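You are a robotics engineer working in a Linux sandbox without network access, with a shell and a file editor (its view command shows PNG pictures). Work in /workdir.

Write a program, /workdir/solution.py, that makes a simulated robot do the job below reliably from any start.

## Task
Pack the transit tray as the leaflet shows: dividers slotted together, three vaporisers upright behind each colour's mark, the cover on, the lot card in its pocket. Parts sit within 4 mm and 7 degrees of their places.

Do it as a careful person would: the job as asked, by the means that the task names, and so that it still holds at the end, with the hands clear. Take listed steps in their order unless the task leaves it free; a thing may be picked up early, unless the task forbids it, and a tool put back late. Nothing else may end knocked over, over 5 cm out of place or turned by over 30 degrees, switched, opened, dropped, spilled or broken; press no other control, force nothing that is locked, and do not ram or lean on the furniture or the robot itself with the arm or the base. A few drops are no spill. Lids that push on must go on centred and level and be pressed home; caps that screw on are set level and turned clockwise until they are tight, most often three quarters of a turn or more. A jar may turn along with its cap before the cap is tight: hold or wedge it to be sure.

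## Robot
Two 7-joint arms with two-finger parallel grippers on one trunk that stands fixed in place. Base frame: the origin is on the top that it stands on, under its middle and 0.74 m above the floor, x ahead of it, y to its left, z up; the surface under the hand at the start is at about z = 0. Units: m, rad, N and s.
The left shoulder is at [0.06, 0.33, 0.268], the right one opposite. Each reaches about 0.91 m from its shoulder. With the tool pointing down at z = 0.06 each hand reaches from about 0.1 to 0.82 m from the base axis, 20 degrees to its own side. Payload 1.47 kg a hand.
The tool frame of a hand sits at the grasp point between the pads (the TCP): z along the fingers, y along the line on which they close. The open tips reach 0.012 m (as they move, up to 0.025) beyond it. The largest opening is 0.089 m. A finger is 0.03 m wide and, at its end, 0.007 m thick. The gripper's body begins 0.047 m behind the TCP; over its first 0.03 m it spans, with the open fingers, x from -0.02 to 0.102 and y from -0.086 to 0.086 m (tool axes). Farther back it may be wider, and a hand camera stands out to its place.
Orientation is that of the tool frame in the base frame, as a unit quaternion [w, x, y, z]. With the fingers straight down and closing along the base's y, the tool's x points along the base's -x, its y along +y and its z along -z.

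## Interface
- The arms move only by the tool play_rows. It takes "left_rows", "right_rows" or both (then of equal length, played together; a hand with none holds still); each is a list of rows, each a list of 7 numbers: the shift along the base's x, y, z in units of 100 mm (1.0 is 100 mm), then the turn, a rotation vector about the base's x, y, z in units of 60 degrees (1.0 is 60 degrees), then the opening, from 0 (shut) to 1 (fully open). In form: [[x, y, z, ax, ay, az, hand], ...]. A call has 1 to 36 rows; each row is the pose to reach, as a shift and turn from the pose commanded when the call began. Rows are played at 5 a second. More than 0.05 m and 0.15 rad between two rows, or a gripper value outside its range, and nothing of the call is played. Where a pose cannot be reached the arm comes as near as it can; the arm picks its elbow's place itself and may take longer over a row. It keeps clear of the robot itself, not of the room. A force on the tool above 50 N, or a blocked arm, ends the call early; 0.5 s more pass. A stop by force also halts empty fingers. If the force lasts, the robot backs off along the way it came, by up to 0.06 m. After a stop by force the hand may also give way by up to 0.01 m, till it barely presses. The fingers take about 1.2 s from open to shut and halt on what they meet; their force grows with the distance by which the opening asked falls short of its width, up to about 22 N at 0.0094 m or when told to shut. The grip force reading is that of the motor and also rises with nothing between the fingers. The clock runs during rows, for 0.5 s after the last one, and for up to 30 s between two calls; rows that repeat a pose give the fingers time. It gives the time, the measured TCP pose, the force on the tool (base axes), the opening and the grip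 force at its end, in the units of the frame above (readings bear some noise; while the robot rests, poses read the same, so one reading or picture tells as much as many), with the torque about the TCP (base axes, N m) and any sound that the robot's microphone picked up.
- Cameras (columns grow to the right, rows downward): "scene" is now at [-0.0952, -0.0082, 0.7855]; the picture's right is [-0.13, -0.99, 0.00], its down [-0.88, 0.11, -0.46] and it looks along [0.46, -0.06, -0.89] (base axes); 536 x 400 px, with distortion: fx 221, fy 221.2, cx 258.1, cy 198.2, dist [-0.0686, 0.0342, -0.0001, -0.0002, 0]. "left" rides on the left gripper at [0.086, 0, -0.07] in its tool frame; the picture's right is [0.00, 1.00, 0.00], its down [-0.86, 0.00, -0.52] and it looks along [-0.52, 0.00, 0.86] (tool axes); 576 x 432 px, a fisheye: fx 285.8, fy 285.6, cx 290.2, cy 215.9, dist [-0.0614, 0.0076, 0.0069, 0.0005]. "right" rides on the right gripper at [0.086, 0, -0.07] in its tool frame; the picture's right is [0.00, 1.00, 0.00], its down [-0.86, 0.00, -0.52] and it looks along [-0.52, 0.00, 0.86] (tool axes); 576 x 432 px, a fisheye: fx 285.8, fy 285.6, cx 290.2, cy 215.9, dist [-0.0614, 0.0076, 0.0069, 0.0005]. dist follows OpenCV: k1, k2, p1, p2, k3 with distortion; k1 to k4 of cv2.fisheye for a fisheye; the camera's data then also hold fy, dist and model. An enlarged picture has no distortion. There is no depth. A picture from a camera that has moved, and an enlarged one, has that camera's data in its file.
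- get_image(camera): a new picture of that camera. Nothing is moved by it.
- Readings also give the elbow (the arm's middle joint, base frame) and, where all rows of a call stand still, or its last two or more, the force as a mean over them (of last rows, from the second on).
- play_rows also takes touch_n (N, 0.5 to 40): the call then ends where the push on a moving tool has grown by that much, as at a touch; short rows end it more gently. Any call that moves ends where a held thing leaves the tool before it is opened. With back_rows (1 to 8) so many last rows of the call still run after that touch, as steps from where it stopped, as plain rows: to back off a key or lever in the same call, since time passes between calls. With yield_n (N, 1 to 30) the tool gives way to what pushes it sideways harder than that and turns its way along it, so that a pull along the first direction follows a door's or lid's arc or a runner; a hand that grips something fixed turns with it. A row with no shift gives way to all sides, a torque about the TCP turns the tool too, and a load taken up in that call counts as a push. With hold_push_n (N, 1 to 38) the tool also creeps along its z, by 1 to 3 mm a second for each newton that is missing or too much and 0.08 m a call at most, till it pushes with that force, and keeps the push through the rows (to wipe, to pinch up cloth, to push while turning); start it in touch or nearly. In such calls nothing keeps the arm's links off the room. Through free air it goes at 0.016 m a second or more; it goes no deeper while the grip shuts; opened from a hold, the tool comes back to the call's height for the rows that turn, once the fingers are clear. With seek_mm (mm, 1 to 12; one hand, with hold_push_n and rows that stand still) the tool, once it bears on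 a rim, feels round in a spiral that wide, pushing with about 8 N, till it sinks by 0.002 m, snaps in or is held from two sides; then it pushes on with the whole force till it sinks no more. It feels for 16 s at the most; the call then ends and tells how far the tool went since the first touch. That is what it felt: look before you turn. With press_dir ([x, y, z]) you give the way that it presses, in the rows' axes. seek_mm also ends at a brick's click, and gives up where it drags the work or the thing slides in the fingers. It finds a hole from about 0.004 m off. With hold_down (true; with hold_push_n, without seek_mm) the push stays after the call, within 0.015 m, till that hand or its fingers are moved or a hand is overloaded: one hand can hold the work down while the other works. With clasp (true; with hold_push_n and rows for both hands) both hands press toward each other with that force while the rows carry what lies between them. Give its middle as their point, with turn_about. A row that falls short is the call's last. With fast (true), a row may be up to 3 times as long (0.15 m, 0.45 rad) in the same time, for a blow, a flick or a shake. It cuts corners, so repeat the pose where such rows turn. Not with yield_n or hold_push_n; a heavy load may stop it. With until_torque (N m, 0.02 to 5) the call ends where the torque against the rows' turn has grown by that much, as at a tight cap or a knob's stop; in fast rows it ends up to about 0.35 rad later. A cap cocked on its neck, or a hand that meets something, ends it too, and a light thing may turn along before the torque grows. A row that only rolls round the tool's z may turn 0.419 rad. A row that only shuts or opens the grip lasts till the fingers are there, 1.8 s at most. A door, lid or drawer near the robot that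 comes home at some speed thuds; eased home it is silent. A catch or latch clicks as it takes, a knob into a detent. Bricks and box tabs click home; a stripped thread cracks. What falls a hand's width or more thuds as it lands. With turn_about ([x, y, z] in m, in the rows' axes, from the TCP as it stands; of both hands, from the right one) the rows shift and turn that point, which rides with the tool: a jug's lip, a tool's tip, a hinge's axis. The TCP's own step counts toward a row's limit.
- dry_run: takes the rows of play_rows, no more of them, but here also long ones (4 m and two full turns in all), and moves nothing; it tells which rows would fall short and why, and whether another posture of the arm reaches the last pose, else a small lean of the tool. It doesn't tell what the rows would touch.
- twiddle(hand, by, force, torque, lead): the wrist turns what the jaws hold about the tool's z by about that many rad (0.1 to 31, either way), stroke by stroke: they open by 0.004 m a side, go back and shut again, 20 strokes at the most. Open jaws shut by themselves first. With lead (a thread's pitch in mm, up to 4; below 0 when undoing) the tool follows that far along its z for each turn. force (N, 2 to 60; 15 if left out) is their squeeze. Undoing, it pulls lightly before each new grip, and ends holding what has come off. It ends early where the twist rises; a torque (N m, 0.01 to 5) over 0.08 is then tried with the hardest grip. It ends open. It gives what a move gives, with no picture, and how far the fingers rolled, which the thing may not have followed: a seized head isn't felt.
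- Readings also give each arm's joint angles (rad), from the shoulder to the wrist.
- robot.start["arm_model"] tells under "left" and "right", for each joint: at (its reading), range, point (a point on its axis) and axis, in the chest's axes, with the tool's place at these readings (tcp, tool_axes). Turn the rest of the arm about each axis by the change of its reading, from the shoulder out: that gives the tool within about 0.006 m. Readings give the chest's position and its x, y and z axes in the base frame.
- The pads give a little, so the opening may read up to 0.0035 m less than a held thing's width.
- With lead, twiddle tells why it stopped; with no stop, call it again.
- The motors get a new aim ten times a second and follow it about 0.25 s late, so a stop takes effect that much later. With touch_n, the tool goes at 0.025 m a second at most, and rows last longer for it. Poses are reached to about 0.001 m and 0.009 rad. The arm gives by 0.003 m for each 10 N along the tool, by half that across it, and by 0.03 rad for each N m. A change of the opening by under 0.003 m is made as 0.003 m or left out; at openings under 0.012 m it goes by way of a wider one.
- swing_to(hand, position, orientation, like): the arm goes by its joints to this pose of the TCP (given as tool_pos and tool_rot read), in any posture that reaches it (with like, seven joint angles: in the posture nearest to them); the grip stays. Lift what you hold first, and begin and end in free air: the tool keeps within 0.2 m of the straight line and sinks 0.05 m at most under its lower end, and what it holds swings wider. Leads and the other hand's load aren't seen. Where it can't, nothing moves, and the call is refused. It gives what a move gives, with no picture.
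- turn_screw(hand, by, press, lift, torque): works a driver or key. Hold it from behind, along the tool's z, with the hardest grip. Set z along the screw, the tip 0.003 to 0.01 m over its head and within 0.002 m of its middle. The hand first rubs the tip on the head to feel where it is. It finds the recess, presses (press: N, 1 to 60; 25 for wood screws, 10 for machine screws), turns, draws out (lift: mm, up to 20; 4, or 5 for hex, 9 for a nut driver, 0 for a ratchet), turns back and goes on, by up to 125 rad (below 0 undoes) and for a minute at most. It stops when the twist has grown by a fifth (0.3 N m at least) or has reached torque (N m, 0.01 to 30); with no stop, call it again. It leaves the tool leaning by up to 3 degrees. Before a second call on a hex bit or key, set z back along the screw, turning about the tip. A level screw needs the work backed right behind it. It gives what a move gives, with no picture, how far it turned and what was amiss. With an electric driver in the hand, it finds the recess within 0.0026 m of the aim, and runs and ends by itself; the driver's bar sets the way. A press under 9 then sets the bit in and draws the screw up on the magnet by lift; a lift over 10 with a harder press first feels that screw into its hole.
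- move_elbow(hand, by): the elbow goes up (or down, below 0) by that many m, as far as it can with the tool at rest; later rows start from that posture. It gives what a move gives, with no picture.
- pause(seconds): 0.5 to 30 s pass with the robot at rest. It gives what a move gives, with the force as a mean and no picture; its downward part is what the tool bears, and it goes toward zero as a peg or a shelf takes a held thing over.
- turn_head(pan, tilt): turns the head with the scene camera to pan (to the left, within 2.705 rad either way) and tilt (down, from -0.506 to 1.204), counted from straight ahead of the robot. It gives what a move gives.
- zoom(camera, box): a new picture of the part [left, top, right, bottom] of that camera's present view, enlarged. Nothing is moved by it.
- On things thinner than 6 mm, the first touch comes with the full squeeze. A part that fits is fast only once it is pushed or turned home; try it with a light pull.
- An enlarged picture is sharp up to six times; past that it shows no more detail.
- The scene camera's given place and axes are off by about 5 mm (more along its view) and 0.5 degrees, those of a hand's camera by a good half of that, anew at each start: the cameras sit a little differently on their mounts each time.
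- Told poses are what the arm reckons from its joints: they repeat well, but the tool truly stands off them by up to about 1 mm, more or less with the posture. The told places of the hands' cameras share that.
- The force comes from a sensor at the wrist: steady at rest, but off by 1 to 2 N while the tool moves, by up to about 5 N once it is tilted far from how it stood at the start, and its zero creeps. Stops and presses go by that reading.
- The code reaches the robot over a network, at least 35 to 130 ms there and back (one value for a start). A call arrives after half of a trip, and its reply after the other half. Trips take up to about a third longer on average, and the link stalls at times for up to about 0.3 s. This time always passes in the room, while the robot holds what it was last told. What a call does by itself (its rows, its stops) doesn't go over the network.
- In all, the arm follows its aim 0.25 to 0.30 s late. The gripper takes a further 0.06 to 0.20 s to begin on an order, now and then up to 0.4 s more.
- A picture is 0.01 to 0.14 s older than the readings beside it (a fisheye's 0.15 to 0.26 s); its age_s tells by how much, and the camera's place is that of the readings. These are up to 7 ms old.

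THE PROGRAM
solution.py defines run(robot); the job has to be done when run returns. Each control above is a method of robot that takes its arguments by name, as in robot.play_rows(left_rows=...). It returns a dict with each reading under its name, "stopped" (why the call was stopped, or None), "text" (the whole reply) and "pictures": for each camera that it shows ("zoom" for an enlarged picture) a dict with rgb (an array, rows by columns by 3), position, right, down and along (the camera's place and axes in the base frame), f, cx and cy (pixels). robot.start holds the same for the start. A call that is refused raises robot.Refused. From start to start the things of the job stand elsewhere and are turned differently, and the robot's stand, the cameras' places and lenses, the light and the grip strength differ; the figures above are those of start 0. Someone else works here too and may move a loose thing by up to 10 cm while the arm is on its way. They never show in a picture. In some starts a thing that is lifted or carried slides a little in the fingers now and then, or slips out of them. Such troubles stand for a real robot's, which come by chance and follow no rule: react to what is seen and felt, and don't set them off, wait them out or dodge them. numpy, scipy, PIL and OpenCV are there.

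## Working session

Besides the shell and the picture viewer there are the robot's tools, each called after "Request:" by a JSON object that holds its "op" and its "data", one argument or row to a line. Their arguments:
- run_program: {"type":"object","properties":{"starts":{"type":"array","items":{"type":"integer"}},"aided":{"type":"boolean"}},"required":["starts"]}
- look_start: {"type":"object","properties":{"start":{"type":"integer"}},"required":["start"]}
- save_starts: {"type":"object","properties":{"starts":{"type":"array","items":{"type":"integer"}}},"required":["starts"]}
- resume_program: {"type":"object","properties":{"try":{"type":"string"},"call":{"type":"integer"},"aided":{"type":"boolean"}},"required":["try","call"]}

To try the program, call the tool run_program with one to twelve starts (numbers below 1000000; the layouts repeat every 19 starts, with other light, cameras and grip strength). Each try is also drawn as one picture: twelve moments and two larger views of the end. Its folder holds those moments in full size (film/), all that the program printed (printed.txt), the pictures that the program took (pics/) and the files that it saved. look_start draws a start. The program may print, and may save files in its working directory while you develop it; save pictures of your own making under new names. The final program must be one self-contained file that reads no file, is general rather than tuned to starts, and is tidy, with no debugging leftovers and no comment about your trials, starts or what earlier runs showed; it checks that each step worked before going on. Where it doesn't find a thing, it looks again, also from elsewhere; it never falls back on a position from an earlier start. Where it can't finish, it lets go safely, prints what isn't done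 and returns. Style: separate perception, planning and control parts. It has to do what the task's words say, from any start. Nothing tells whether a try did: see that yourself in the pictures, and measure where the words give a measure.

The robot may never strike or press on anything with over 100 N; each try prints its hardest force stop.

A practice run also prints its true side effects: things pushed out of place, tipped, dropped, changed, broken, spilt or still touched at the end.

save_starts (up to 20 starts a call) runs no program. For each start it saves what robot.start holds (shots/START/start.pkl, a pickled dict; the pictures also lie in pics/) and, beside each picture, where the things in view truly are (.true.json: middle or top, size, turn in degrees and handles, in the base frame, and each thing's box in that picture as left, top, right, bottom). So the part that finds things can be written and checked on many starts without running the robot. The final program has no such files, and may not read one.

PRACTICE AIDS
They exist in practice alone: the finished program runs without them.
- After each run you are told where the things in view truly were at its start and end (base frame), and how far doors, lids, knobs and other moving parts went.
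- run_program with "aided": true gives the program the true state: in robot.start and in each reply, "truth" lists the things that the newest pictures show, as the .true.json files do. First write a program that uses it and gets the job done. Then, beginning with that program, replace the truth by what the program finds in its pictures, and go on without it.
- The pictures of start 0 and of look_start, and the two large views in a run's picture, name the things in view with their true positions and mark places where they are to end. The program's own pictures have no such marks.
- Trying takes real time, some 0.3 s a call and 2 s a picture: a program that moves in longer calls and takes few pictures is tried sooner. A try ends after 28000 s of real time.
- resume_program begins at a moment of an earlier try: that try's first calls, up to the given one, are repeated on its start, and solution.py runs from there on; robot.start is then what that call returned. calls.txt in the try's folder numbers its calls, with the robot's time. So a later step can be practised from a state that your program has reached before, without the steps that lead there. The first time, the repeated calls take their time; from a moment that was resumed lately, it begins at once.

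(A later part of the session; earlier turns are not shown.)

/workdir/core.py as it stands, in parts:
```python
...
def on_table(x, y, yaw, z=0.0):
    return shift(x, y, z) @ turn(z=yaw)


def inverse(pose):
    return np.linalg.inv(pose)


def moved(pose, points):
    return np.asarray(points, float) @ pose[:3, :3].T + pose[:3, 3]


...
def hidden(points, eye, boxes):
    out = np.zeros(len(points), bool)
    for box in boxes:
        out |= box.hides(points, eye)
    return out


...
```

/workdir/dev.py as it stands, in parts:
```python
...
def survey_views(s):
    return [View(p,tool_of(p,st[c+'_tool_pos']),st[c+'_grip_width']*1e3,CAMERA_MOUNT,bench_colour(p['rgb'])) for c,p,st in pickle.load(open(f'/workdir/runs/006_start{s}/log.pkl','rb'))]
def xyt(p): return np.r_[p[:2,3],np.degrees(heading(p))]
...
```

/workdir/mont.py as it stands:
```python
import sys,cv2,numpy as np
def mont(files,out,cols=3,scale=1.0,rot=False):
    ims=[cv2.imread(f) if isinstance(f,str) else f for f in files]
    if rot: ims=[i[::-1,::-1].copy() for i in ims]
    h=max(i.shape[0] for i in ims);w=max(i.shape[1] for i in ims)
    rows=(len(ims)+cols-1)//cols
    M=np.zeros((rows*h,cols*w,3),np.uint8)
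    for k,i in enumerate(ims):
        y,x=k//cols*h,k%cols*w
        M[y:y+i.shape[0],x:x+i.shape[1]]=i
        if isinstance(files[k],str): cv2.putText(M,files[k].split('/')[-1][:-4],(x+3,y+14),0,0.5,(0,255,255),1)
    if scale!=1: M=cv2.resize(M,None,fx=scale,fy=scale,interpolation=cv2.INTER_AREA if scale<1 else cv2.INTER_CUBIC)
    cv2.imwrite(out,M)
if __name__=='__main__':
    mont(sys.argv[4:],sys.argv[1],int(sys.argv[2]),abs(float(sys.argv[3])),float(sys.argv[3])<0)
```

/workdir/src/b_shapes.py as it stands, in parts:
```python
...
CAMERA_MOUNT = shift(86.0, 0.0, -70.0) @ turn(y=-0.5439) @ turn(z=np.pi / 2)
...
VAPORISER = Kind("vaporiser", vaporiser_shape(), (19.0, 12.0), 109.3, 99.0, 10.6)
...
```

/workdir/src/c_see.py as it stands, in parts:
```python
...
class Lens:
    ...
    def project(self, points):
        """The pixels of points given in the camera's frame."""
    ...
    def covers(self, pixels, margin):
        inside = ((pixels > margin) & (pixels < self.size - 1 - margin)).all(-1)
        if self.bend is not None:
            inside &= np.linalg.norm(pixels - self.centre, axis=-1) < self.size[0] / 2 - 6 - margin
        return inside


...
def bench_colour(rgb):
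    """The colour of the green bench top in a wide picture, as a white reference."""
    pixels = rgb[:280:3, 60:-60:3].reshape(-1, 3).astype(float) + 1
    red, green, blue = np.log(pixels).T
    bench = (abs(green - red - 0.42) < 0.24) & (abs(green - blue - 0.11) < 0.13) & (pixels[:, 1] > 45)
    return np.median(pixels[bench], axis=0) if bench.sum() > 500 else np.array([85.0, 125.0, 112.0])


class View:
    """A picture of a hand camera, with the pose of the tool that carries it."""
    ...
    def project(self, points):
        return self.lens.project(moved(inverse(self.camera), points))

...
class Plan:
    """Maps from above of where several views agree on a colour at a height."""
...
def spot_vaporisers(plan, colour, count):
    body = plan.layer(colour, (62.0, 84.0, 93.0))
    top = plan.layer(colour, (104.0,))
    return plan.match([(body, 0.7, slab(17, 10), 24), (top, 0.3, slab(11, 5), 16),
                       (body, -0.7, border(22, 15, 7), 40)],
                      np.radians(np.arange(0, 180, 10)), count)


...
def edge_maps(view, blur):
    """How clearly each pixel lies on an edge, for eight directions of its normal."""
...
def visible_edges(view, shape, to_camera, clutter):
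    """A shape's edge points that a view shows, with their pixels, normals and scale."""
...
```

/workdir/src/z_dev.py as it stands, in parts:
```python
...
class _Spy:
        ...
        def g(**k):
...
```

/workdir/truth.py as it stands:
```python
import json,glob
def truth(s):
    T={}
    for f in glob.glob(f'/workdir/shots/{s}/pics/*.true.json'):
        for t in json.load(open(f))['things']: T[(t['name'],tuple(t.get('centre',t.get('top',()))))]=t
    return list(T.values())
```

View /workdir/runs/009_start15/film.png

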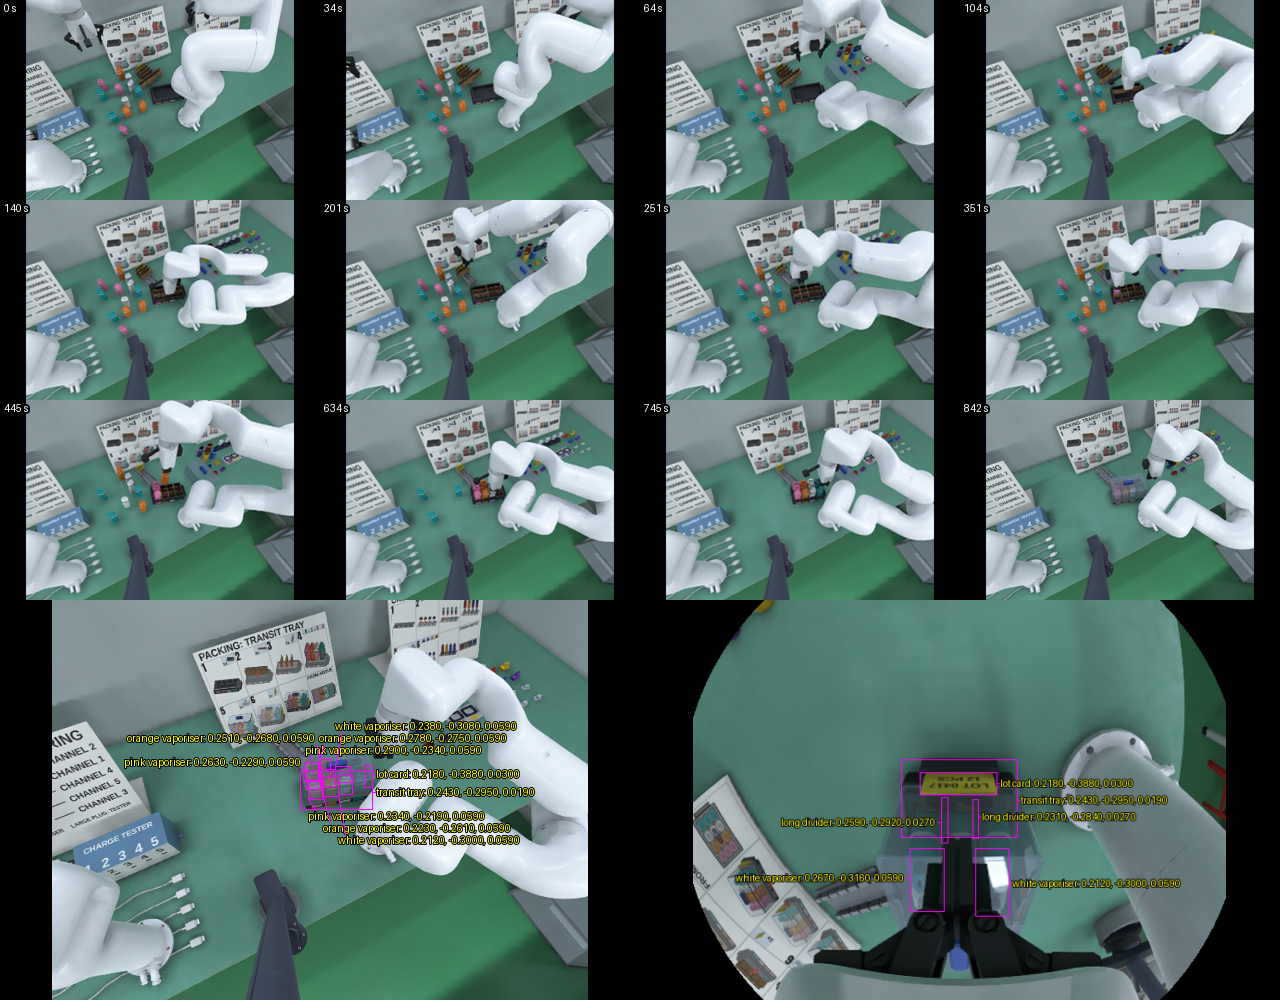

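```bash
cd /workdir && cut -c1-130 runs/009_start0/log.txt | grep -v '^ ' | grep -v 'gripped\|confirm' | head -62 | cut -c14- ; tail -8 runs/009_start0/calls.txt; ls runs/009_start0/film; python3 mont.py v/b.png 4 0.65 runs/009_start4/o*.jpg
```

```text
 calibrate left 4 mount [ 0.7 -0.4  0.7 -0.   0.2  0.1] tray [285.8 -61.2 -86.6] q 0.79
 marks ['pink', 'orange', 'white', 'teal'] 1.0
 ===== long divider
 examine  long divider [379.4 -56.4 -90.7] moved [ 1.8 -3.5  1.3] q 0.90
 sight hold [ 0.1  0.1  0.2 -0.  -0.  -0.1] q 0.96 tray [ 0.1 -0.1  0. ] q 0.73
 lowered False 0.5 [-1.3  2.5  6.3] 2.3 off [ 0.4 -0.1  3. ]
 ===== long divider
 examine  long divider [403.3 -56.6 -90.7] moved [ 1.8 -2.9  1.3] q 0.87
 sight hold [-0.1  0.1  0.2 -0.  -0.  -0.1] q 0.92 tray [-0.   0.3 -0. ] q 0.74
 lowered False 0.5 [-1.3  2.7  6.9] 2.3 off [0.2 0.2 3. ]
 ===== short divider
 examine  short divider [427.4 -56.7 -90.7] moved [ 1.9 -2.1  1.3] q 0.95
 sight hold [ 0.6 -0.2  0.   0.  -0.  -0.2] q 0.80 tray [-0.2 -0.1  0. ] q 0.80
 lowered False -0.1 [ 0.1 -0.2 -0.3] 2.3 off [-0.2 -0.2 -0.1]
 pressed False 0.1 [-0.7  2.7  8.3]
 ===== short divider
 examine  short divider [451.  -56.9 -90.8] moved [ 1.5 -1.5  1.2] q 0.97
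 sight hold [ 0.3 -0.2 -0.   0.  -0.  -0.2] q 0.79 tray [ 0.3 -0.2  0. ] q 0.83
 lowered False -0.0 [ 0.  -0.1 -0.2] 2.3 off [ 0.2 -0.  -0. ]
 pressed True 0.5 [-0.1  0.1  0.9]
 ===== short divider
 examine  short divider [475.2 -57.1 -90.8] moved [ 1.8 -0.8  1.2] q 0.97
 sight hold [ 0.1  0.2 -0.  -0.   0.1 -0.2] q 0.88 tray [-0.6  0.2 -0.1] q 0.65
 lowered False 0.2 [ 0.1 -0.4  0. ] 2.3 off [0.1 0.  0.2]
 pressed False 0.3 [-0.7  2.8  8. ]
 ===== pink vaporiser
 examine pink vaporiser [354.9 175.1 112.8] moved [-0.1 -2.4  2.8] q 0.96
 sight hold [-0.1  0.2  0.   0.2  0.1 -0.1] q 0.80 tray [ 0.6 -0.1  0.1] q 0.78
 lowered False 0.3 [-0.8  1.1  4.5] 10.8 off [ 0.6 -0.4  2.8]
 ===== pink vaporiser
 calibrate right 4 mount [-1.5 -1.  -1.3 -0.   0.   0.1] tray [285.3 -60.7 -86.2] q 0.80
 REFUSED swing_to it found no way there; nothing moved
 refused right cost 0.6 w 10.6 grasp [122.5 180.   50. ] tilt 0 it found no way there; nothing moved
 examine pink vaporiser [120.3 175.9  66.1] moved [-2.2 -4.1 16.1] q 0.90
 REFUSED swing_to it found no way there; nothing moved
 refused right cost 0.6 w 10.6 grasp [120.3 175.9  66.1] tilt 0 it found no way there; nothing moved
 examine pink vaporiser [120.3 176.   66.1] moved [0.1 0.  0.1] q 0.96
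 sight hold [-0.3  0.1 -0.   0.1  0.1 -0.1] q 0.85 tray [ 0.9  0.5 -0.4] q 0.69
 lowered True 0.8 [ 0.  -0.1  0.9] 10.8 off [ 0.4 -0.2  0. ]
 ===== pink vaporiser
 examine pink vaporiser [500.2 184.1 116.8] moved [ 0.2 -0.9 16.8] q 0.92
 examine pink vaporiser [500.2 184.5 117. ] moved [0.  0.4 0.2] q 0.93
 sight hold [-0.6 -0.   0.1 -0.1 -0.1 -0. ] q 0.89 tray [ 0.2  0.1 -0.1] q 0.71
 lowered True 0.3 [0.1 0.3 0.7] 10.8 off [ 0.3 -0.1  0. ]
 ===== orange vaporiser
 examine orange vaporiser [127.4 111.2  13.6] moved [-0.1 -3.8  3.6] q 0.92
 sight hold [-0.   0.2  0.1  0.2  0.  -0.1] q 0.83 tray [-0.3  0.1  0.1] q 0.76
 lowered True 0.4 [-0.1 -0.1  0.6] 10.8 off [ 0.2 -0.3  0. ]
 ===== orange vaporiser
 examine orange vaporiser [431.6 159.6  59.2] moved [-0.9 -2.9 -0.8] q 0.94
 sight hold [-0.4 -0.4 -0.  -0.1  0.   0. ] q 0.89 tray [-0.2 -0.2 -0. ] q 0.65
 lowered True 0.5 [-0.5 -0.1  0.7] 10.8 off [ 0.5 -0.2  0. ]
 ===== orange vaporiser
 examine orange vaporiser [130.4  43.7 121.4] moved [ 0.4 -1.3 -8.6] q 0.93
 sight hold [ 0.2 -0.3 -0.  -0.1  0.  -0. ] q 0.88 tray [ 0.1  0.1 -0. ] q 0.78
 lowered True 0.6 [-0.1 -0.2  0.5] 10.8 off [ 0.5 -0.3  0. ]
 ===== white vaporiser
 examine white vaporiser [217.8 146.   90.2] moved [ 0.3 -1.5  0.2] q 0.94
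 sight hold [-0.1 -0.3  0.1 -0.1  0.1  0. ] q 0.94 tray [ 0.  -0.   0.1] q 0.66
 lowered True 0.6 [-0.2 -0.2  0.4] 10.8 off [ 0.4 -0.2  0. ]
 ===== white vaporiser
 examine white vaporiser [473.4  94.5  92.2] moved [ 0.9 -3.   2.2] q 0.88
378 648.7 s play_rows
379 649.8 s pause
380 649.9 s zoom
381 653.1 s play_rows
382 656.0 s swing_to
383 659.1 s swing_to
384 659.2 s dry_run
385 661.0 s play_rows
00_0s.png
01_25s.png
02_62s.png
03_90s.png
04_119s.png
05_162s.png
06_216s.png
07_273s.png
08_337s.png
09_420s.png
10_548s.png
11_661s.png
```

View /workdir/runs/009_start0/film.png

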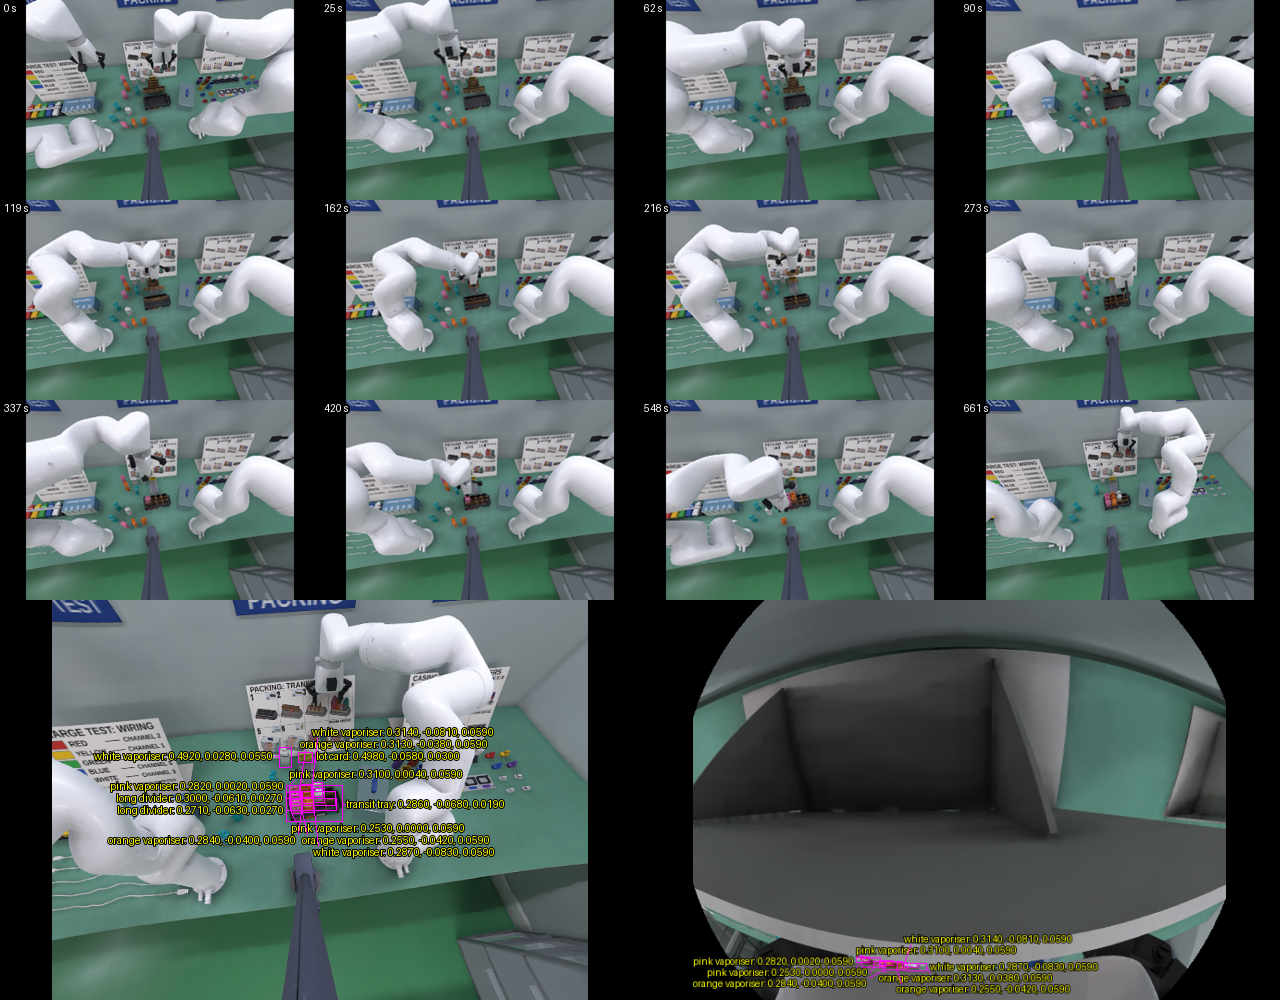

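View /workdir/v/b.png

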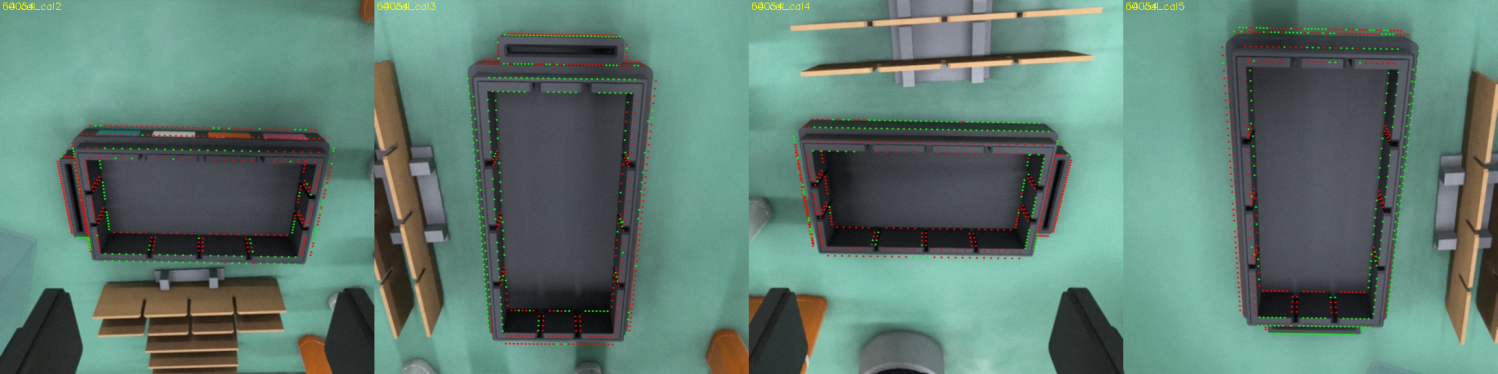

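```bash
cd /workdir && cat > t12.py <<'EOF'
from dev import *
from truth import truth
for s in range(19):
    T=truth(s);g=lambda n:np.array([t['centre'][:2] for t in T if n in t['name']])*1e3
    tr,cd,V=g('tray')[0],g('card')[0],g('vapor');d=np.linalg.norm(V[:,None]-V,axis=2)+np.eye(len(V))*999
    print(s,'tray',tr,'card',cd,'vx',V[:,0].min(),V[:,0].max(),'dx card %.0f'%(V[:,0].max()-cd[0]),'dy tray',(V[:,1]-tr[1]).min(),(V[:,1]-tr[1]).max(),'maxd %.0f'%np.linalg.norm(V-tr,axis=1).max(),'min gap %.0f'%d.min())
def wide(run):
    out=[]
    for f in sorted(glob.glob(f'runs/{run}/pics/*_left.json')+glob.glob(f'runs/{run}/pics/*_right.json')):
        if '/000_' in f: continue
        p=json.load(open(f));p['rgb']=cv2.imread(f[:-4]+'png')[:,:,::-1].copy()
        C=np.eye(4);C[:3,:3]=Rotation.from_matrix(np.c_[p['right'],p['down'],p['along']]).as_matrix();C[:3,3]=np.array(p['position'])*1e3
        out.append(View(p,C@inverse(CAMERA_MOUNT),88.8,CAMERA_MOUNT,bench_colour(p['rgb'])))
    return out
if __name__=='__main__':
    V=wide('009_start0')[:8];P=Plan(V);print(len(V))
    for sc,p in spot_vaporisers(P,'white',9): print('%.2f'%sc,xyt(p))
    mont.mont([V[i].rgb[::-1,::-1,::-1].copy() for i in(3,4,7)],'v/a.png',3)
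EOF
python3 t12.py
```

```text
0 tray [286. -68.] card [499. -58.] vx 120.0 500.0 dx card 1 dy tray 96.0 252.0 maxd 331 min gap 65
1 tray [227. -54.] card [452. -70.] vx 83.0 433.0 dx card -19 dy tray 81.0 327.0 maxd 371 min gap 58
2 tray [243. -58.] card [ 484. -133.] vx 130.0 502.0 dx card 18 dy tray 50.0 230.0 maxd 346 min gap 43
3 tray [ 241. -108.] card [ 495. -115.] vx 186.0 448.0 dx card -47 dy tray 153.0 377.0 maxd 430 min gap 68
4 tray [229. -43.] card [447. -48.] vx 95.0 427.0 dx card -20 dy tray 133.0 320.0 maxd 357 min gap 56
5 tray [235. -58.] card [480. -92.] vx 105.0 473.0 dx card -7 dy tray 139.0 350.0 maxd 360 min gap 51
6 tray [ 260. -265.] card [ 475. -273.] vx 157.0 491.0 dx card 16 dy tray 94.0 296.0 maxd 375 min gap 57
7 tray [265. -48.] card [495. -30.] vx 121.0 481.0 dx card -14 dy tray 114.0 238.0 maxd 319 min gap 54
8 tray [248. -65.] card [492. -29.] vx 178.0 471.0 dx card -21 dy tray 152.0 323.0 maxd 369 min gap 52
9 tray [224. -80.] card [452. -70.] vx 109.0 454.0 dx card 2 dy tray 63.0 332.0 maxd 398 min gap 49
10 tray [275. -69.] card [502. -70.] vx 144.0 444.0 dx card -58 dy tray 91.0 326.0 maxd 357 min gap 55
11 tray [ 282. -105.] card [502. -70.] vx 172.0 476.0 dx card -26 dy tray 132.0 366.0 maxd 405 min gap 51
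12 tray [284. -24.] card [502. -20.] vx 180.0 465.0 dx card -37 dy tray 112.0 344.0 maxd 375 min gap 49
13 tray [ 238. -250.] card [ 490. -254.] vx 144.0 512.0 dx card 22 dy tray 107.0 278.0 maxd 384 min gap 46
14 tray [ 242. -287.] card [ 492. -290.] vx 192.0 506.0 dx card 14 dy tray 96.0 295.0 maxd 396 min gap 63
15 tray [ 244. -296.] card [ 485. -215.] vx 138.0 479.0 dx card -6 dy tray 179.0 339.0 maxd 398 min gap 52
16 tray [261.  48.] card [479. -24.] vx 167.0 465.0 dx card -14 dy tray 43.0 347.0 maxd 358 min gap 54
17 tray [ 279. -306.] card [ 502. -270.] vx 104.0 497.0 dx card -5 dy tray 74.0 351.0 maxd 384 min gap 62
18 tray [283. -96.] card [498. -85.] vx 91.0 492.0 dx card -6 dy tray 110.0 322.0 maxd 358 min gap 65
8
0.74 [ 527.5 -712.5   90. ]
0.69 [217.5 150.   80. ]
0.66 [ 420.  -602.5   90. ]
0.62 [   0.  -352.5   90. ]
0.62 [  0. 385.  90.]
0.62 [ 527.5 -682.5   90. ]
0.61 [475.   97.5  90. ]
0.61 [ 420.  -712.5   90. ]
0.59 [ 630. -165.    0.]
```

View /workdir/v/a.png

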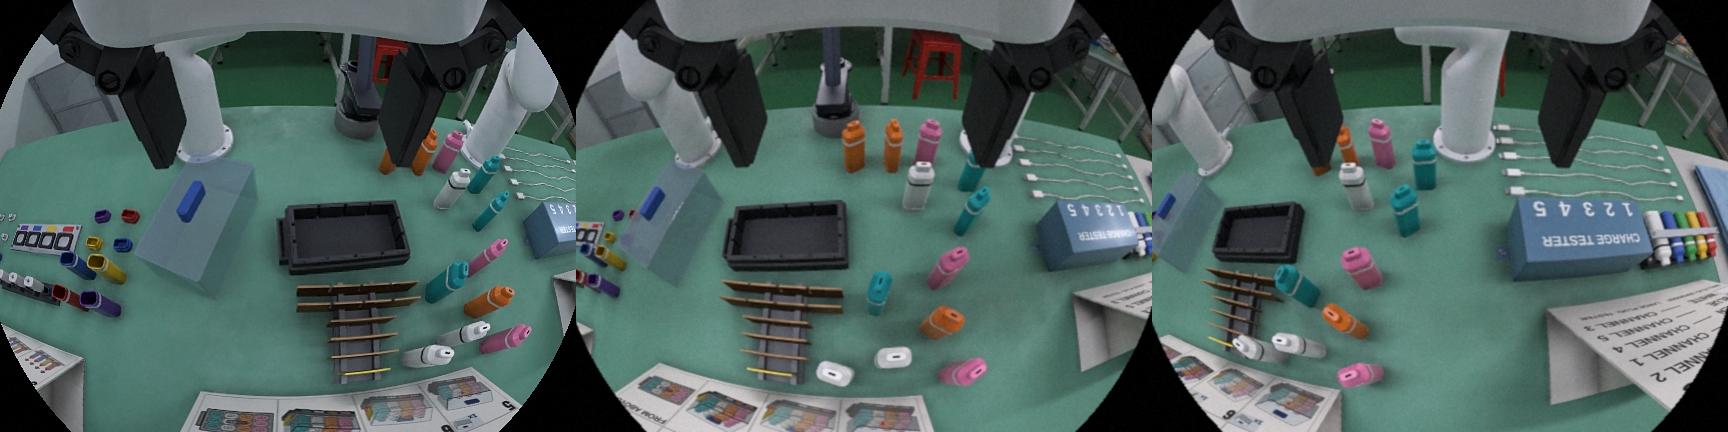

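```bash
cd /workdir && cat > t13.py <<'EOF'
from dev import *
from truth import truth
exec(open('t12.py').read().split("def wide")[1].split("if __name__")[0].join(["def wide",""]))
def sharpen(views,guess):
    top=moved(guess,[[0,0,100.]])
    usable=[v for v in views if v.lens.covers(v.project(top),12)[0] and not hidden(top,v.eye,v.hand)[0]]
    usable=sorted(usable,key=lambda v:np.linalg.norm(v.eye-top))[:3]
    if len(usable)<2: return 0,guess
    steps=np.arange(-7.5,7.6,1.25);off=np.array([(x,y,0) for x in steps for y in steps]);yaws=np.radians(np.arange(0,180,12))
    S=np.zeros((len(usable),len(yaws),len(off)))
    for i,v in enumerate(usable):
        if 'm' not in v.__dict__: v.m=edge_maps(v,0.6)
        back=inverse(v.camera)
        for j,yaw in enumerate(yaws):
            pose=on_table(*guess[:2,3],yaw);points,_,normals,scale=visible_edges(v,VAPORISER.shape,back@pose,v.hand)
            if len(points)<10: continue
            bins=np.rint(np.arctan2(normals[:,1],normals[:,0])*8/np.pi).astype(int)%8
            px=v.lens.project(moved(back@pose,points)+(off@back[:3,:3].T)[:,None]);u,w=np.moveaxis(np.rint(np.clip(px,0,v.lens.size-1)).astype(int),-1,0)
            S[i,j]=(v.m[bins,w,u]).mean(1)
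    B=S.max(2);j=B.sum(0).argmax()
    return B[:,j].mean(),S.mean(),on_table(*(guess[:2,3]+off[S[:,j].argmax(1)].mean(0)[:2]),yaws[j])
for s,V in [(s,survey_views(s)) for s in [0,1,3,4,5,6,9,13,14,15,16,17]]+[(0,wide('009_start0')[:8])]:
    P=Plan(V);T=truth(s);t0=time.time();o=''
    for col in('white','pink'):
        tt=np.array([np.r_[np.array(t['centre'][:2])*1e3,t['yaw']] for t in T if col in t['name']]);tr=[];fl=[]
        for sc,p in spot_vaporisers(P,col,22 if col=='white' else 5):
            if not(60<p[0,3]<600 and -450<p[1,3]<450): continue
            r=sharpen(V,p)
            if len(r)==2: continue
            q,m,p2=r;d=xyt(p2)-tt;d=d[np.hypot(d[:,0],d[:,1]).argmin()]
            if np.hypot(*d[:2])<15: tr.append('%.2f/%.2f/%.2f(%.0f)'%(sc,q,m,(d[2]+90)%180-90))
            else: fl.append((q,sc,m))
        o+=col[0]+' '+' '.join(tr)+' F '+' '.join('%.2f/%.2f/%.2f'%(b,a,m) for a,b,m in sorted(fl)[::-1][:2])+' | '
    print(s,o,'%.0fs'%(time.time()-t0))
EOF
python3 t13.py
```

```text
0 w 0.70/0.75/0.33(6) 0.61/0.80/0.33(4) 0.58/0.81/0.35(0) F 0.55/0.43/0.22 0.52/0.25/0.17 | p 0.80/0.79/0.34(-5) 0.65/0.76/0.36(-6) 0.55/0.79/0.34(3) F  |  3s
1 w 0.79/0.76/0.35(0) 0.77/0.77/0.33(-7) 0.71/0.76/0.34(-2) F 0.51/0.46/0.24 | p 0.87/0.80/0.34(-6) 0.78/0.80/0.35(0) 0.65/0.71/0.35(-3) F 0.34/0.28/0.17 |  2s
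3 w 0.82/0.81/0.33(-1) 0.77/0.76/0.35(3) 0.75/0.77/0.34(3) F 0.55/0.41/0.23 0.52/0.26/0.16 | p 0.77/0.84/0.35(0) 0.74/0.83/0.35(4) 0.69/0.77/0.35(-3) F 0.27/0.30/0.18 |  3s
4 w 0.79/0.76/0.33(0) 0.71/0.69/0.34(-1) 0.71/0.73/0.33(1) F  | p 0.86/0.76/0.32(-6) 0.80/0.73/0.32(6) 0.64/0.70/0.36(0) F 0.40/0.37/0.25 |  2s
5 w 0.85/0.78/0.34(0) 0.80/0.77/0.34(-4) 0.61/0.81/0.34(4) F 0.51/0.45/0.22 0.56/0.43/0.23 | p 0.83/0.79/0.34(2) 0.81/0.78/0.34(3) 0.67/0.69/0.35(-4) F  |  3s
6 w 0.75/0.76/0.33(-4) 0.74/0.78/0.36(-2) 0.72/0.74/0.36(3) F 0.55/0.34/0.21 | p 0.77/0.83/0.33(-4) 0.66/0.71/0.35(8) 0.58/0.82/0.34(-3) F 0.25/0.41/0.28 |  2s
9 w 0.80/0.77/0.34(-5) 0.78/0.81/0.33(2) 0.71/0.74/0.34(1) F 0.57/0.41/0.21 0.54/0.38/0.22 | p 0.78/0.79/0.35(0) 0.78/0.75/0.34(6) 0.68/0.73/0.35(-2) F 0.35/0.32/0.19 |  3s
13 w 0.81/0.74/0.31(-5) 0.81/0.79/0.32(-1) 0.77/0.75/0.32(-4) F 0.53/0.35/0.21 | p 0.80/0.82/0.33(-4) 0.77/0.69/0.31(0) 0.59/0.77/0.35(4) F  |  2s
14 w 0.74/0.77/0.30(0) 0.72/0.77/0.33(2) 0.70/0.75/0.33(3) F 0.50/0.40/0.23 0.56/0.32/0.20 | p 0.73/0.78/0.32(-6) 0.72/0.73/0.31(-2) 0.59/0.77/0.32(3) F 0.26/0.31/0.17 |  3s
15 w 0.82/0.80/0.34(-3) 0.78/0.74/0.33(-1) 0.75/0.76/0.35(4) F 0.54/0.36/0.21 | p 0.78/0.79/0.34(0) 0.71/0.77/0.33(-1) 0.69/0.72/0.34(7) F 0.33/0.26/0.15 |  2s
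16 w 0.80/0.72/0.33(3) 0.71/0.76/0.33(2) 0.61/0.79/0.34(0) F 0.63/0.47/0.26 0.51/0.45/0.23 | p 0.86/0.84/0.33(2) 0.77/0.73/0.34(8) 0.74/0.73/0.32(-4) F 0.34/0.32/0.16 0.32/0.30/0.19 |  3s
17 w 0.80/0.75/0.31(-3) 0.74/0.69/0.33(4) 0.59/0.79/0.35(3) F 0.55/0.34/0.21 0.52/0.31/0.19 | p 0.71/0.77/0.33(5) 0.63/0.74/0.34(4) 0.53/0.79/0.33(-2) F 0.34/0.24/0.14 |  3s
0 w 0.69/0.72/0.34(6) 0.61/0.80/0.33(4) 0.58/0.81/0.34(0) F 0.55/0.43/0.22 0.51/0.40/0.21 | p 0.79/0.79/0.34(-5) 0.65/0.75/0.36(-6) 0.54/0.79/0.34(3) F  |  3s
```

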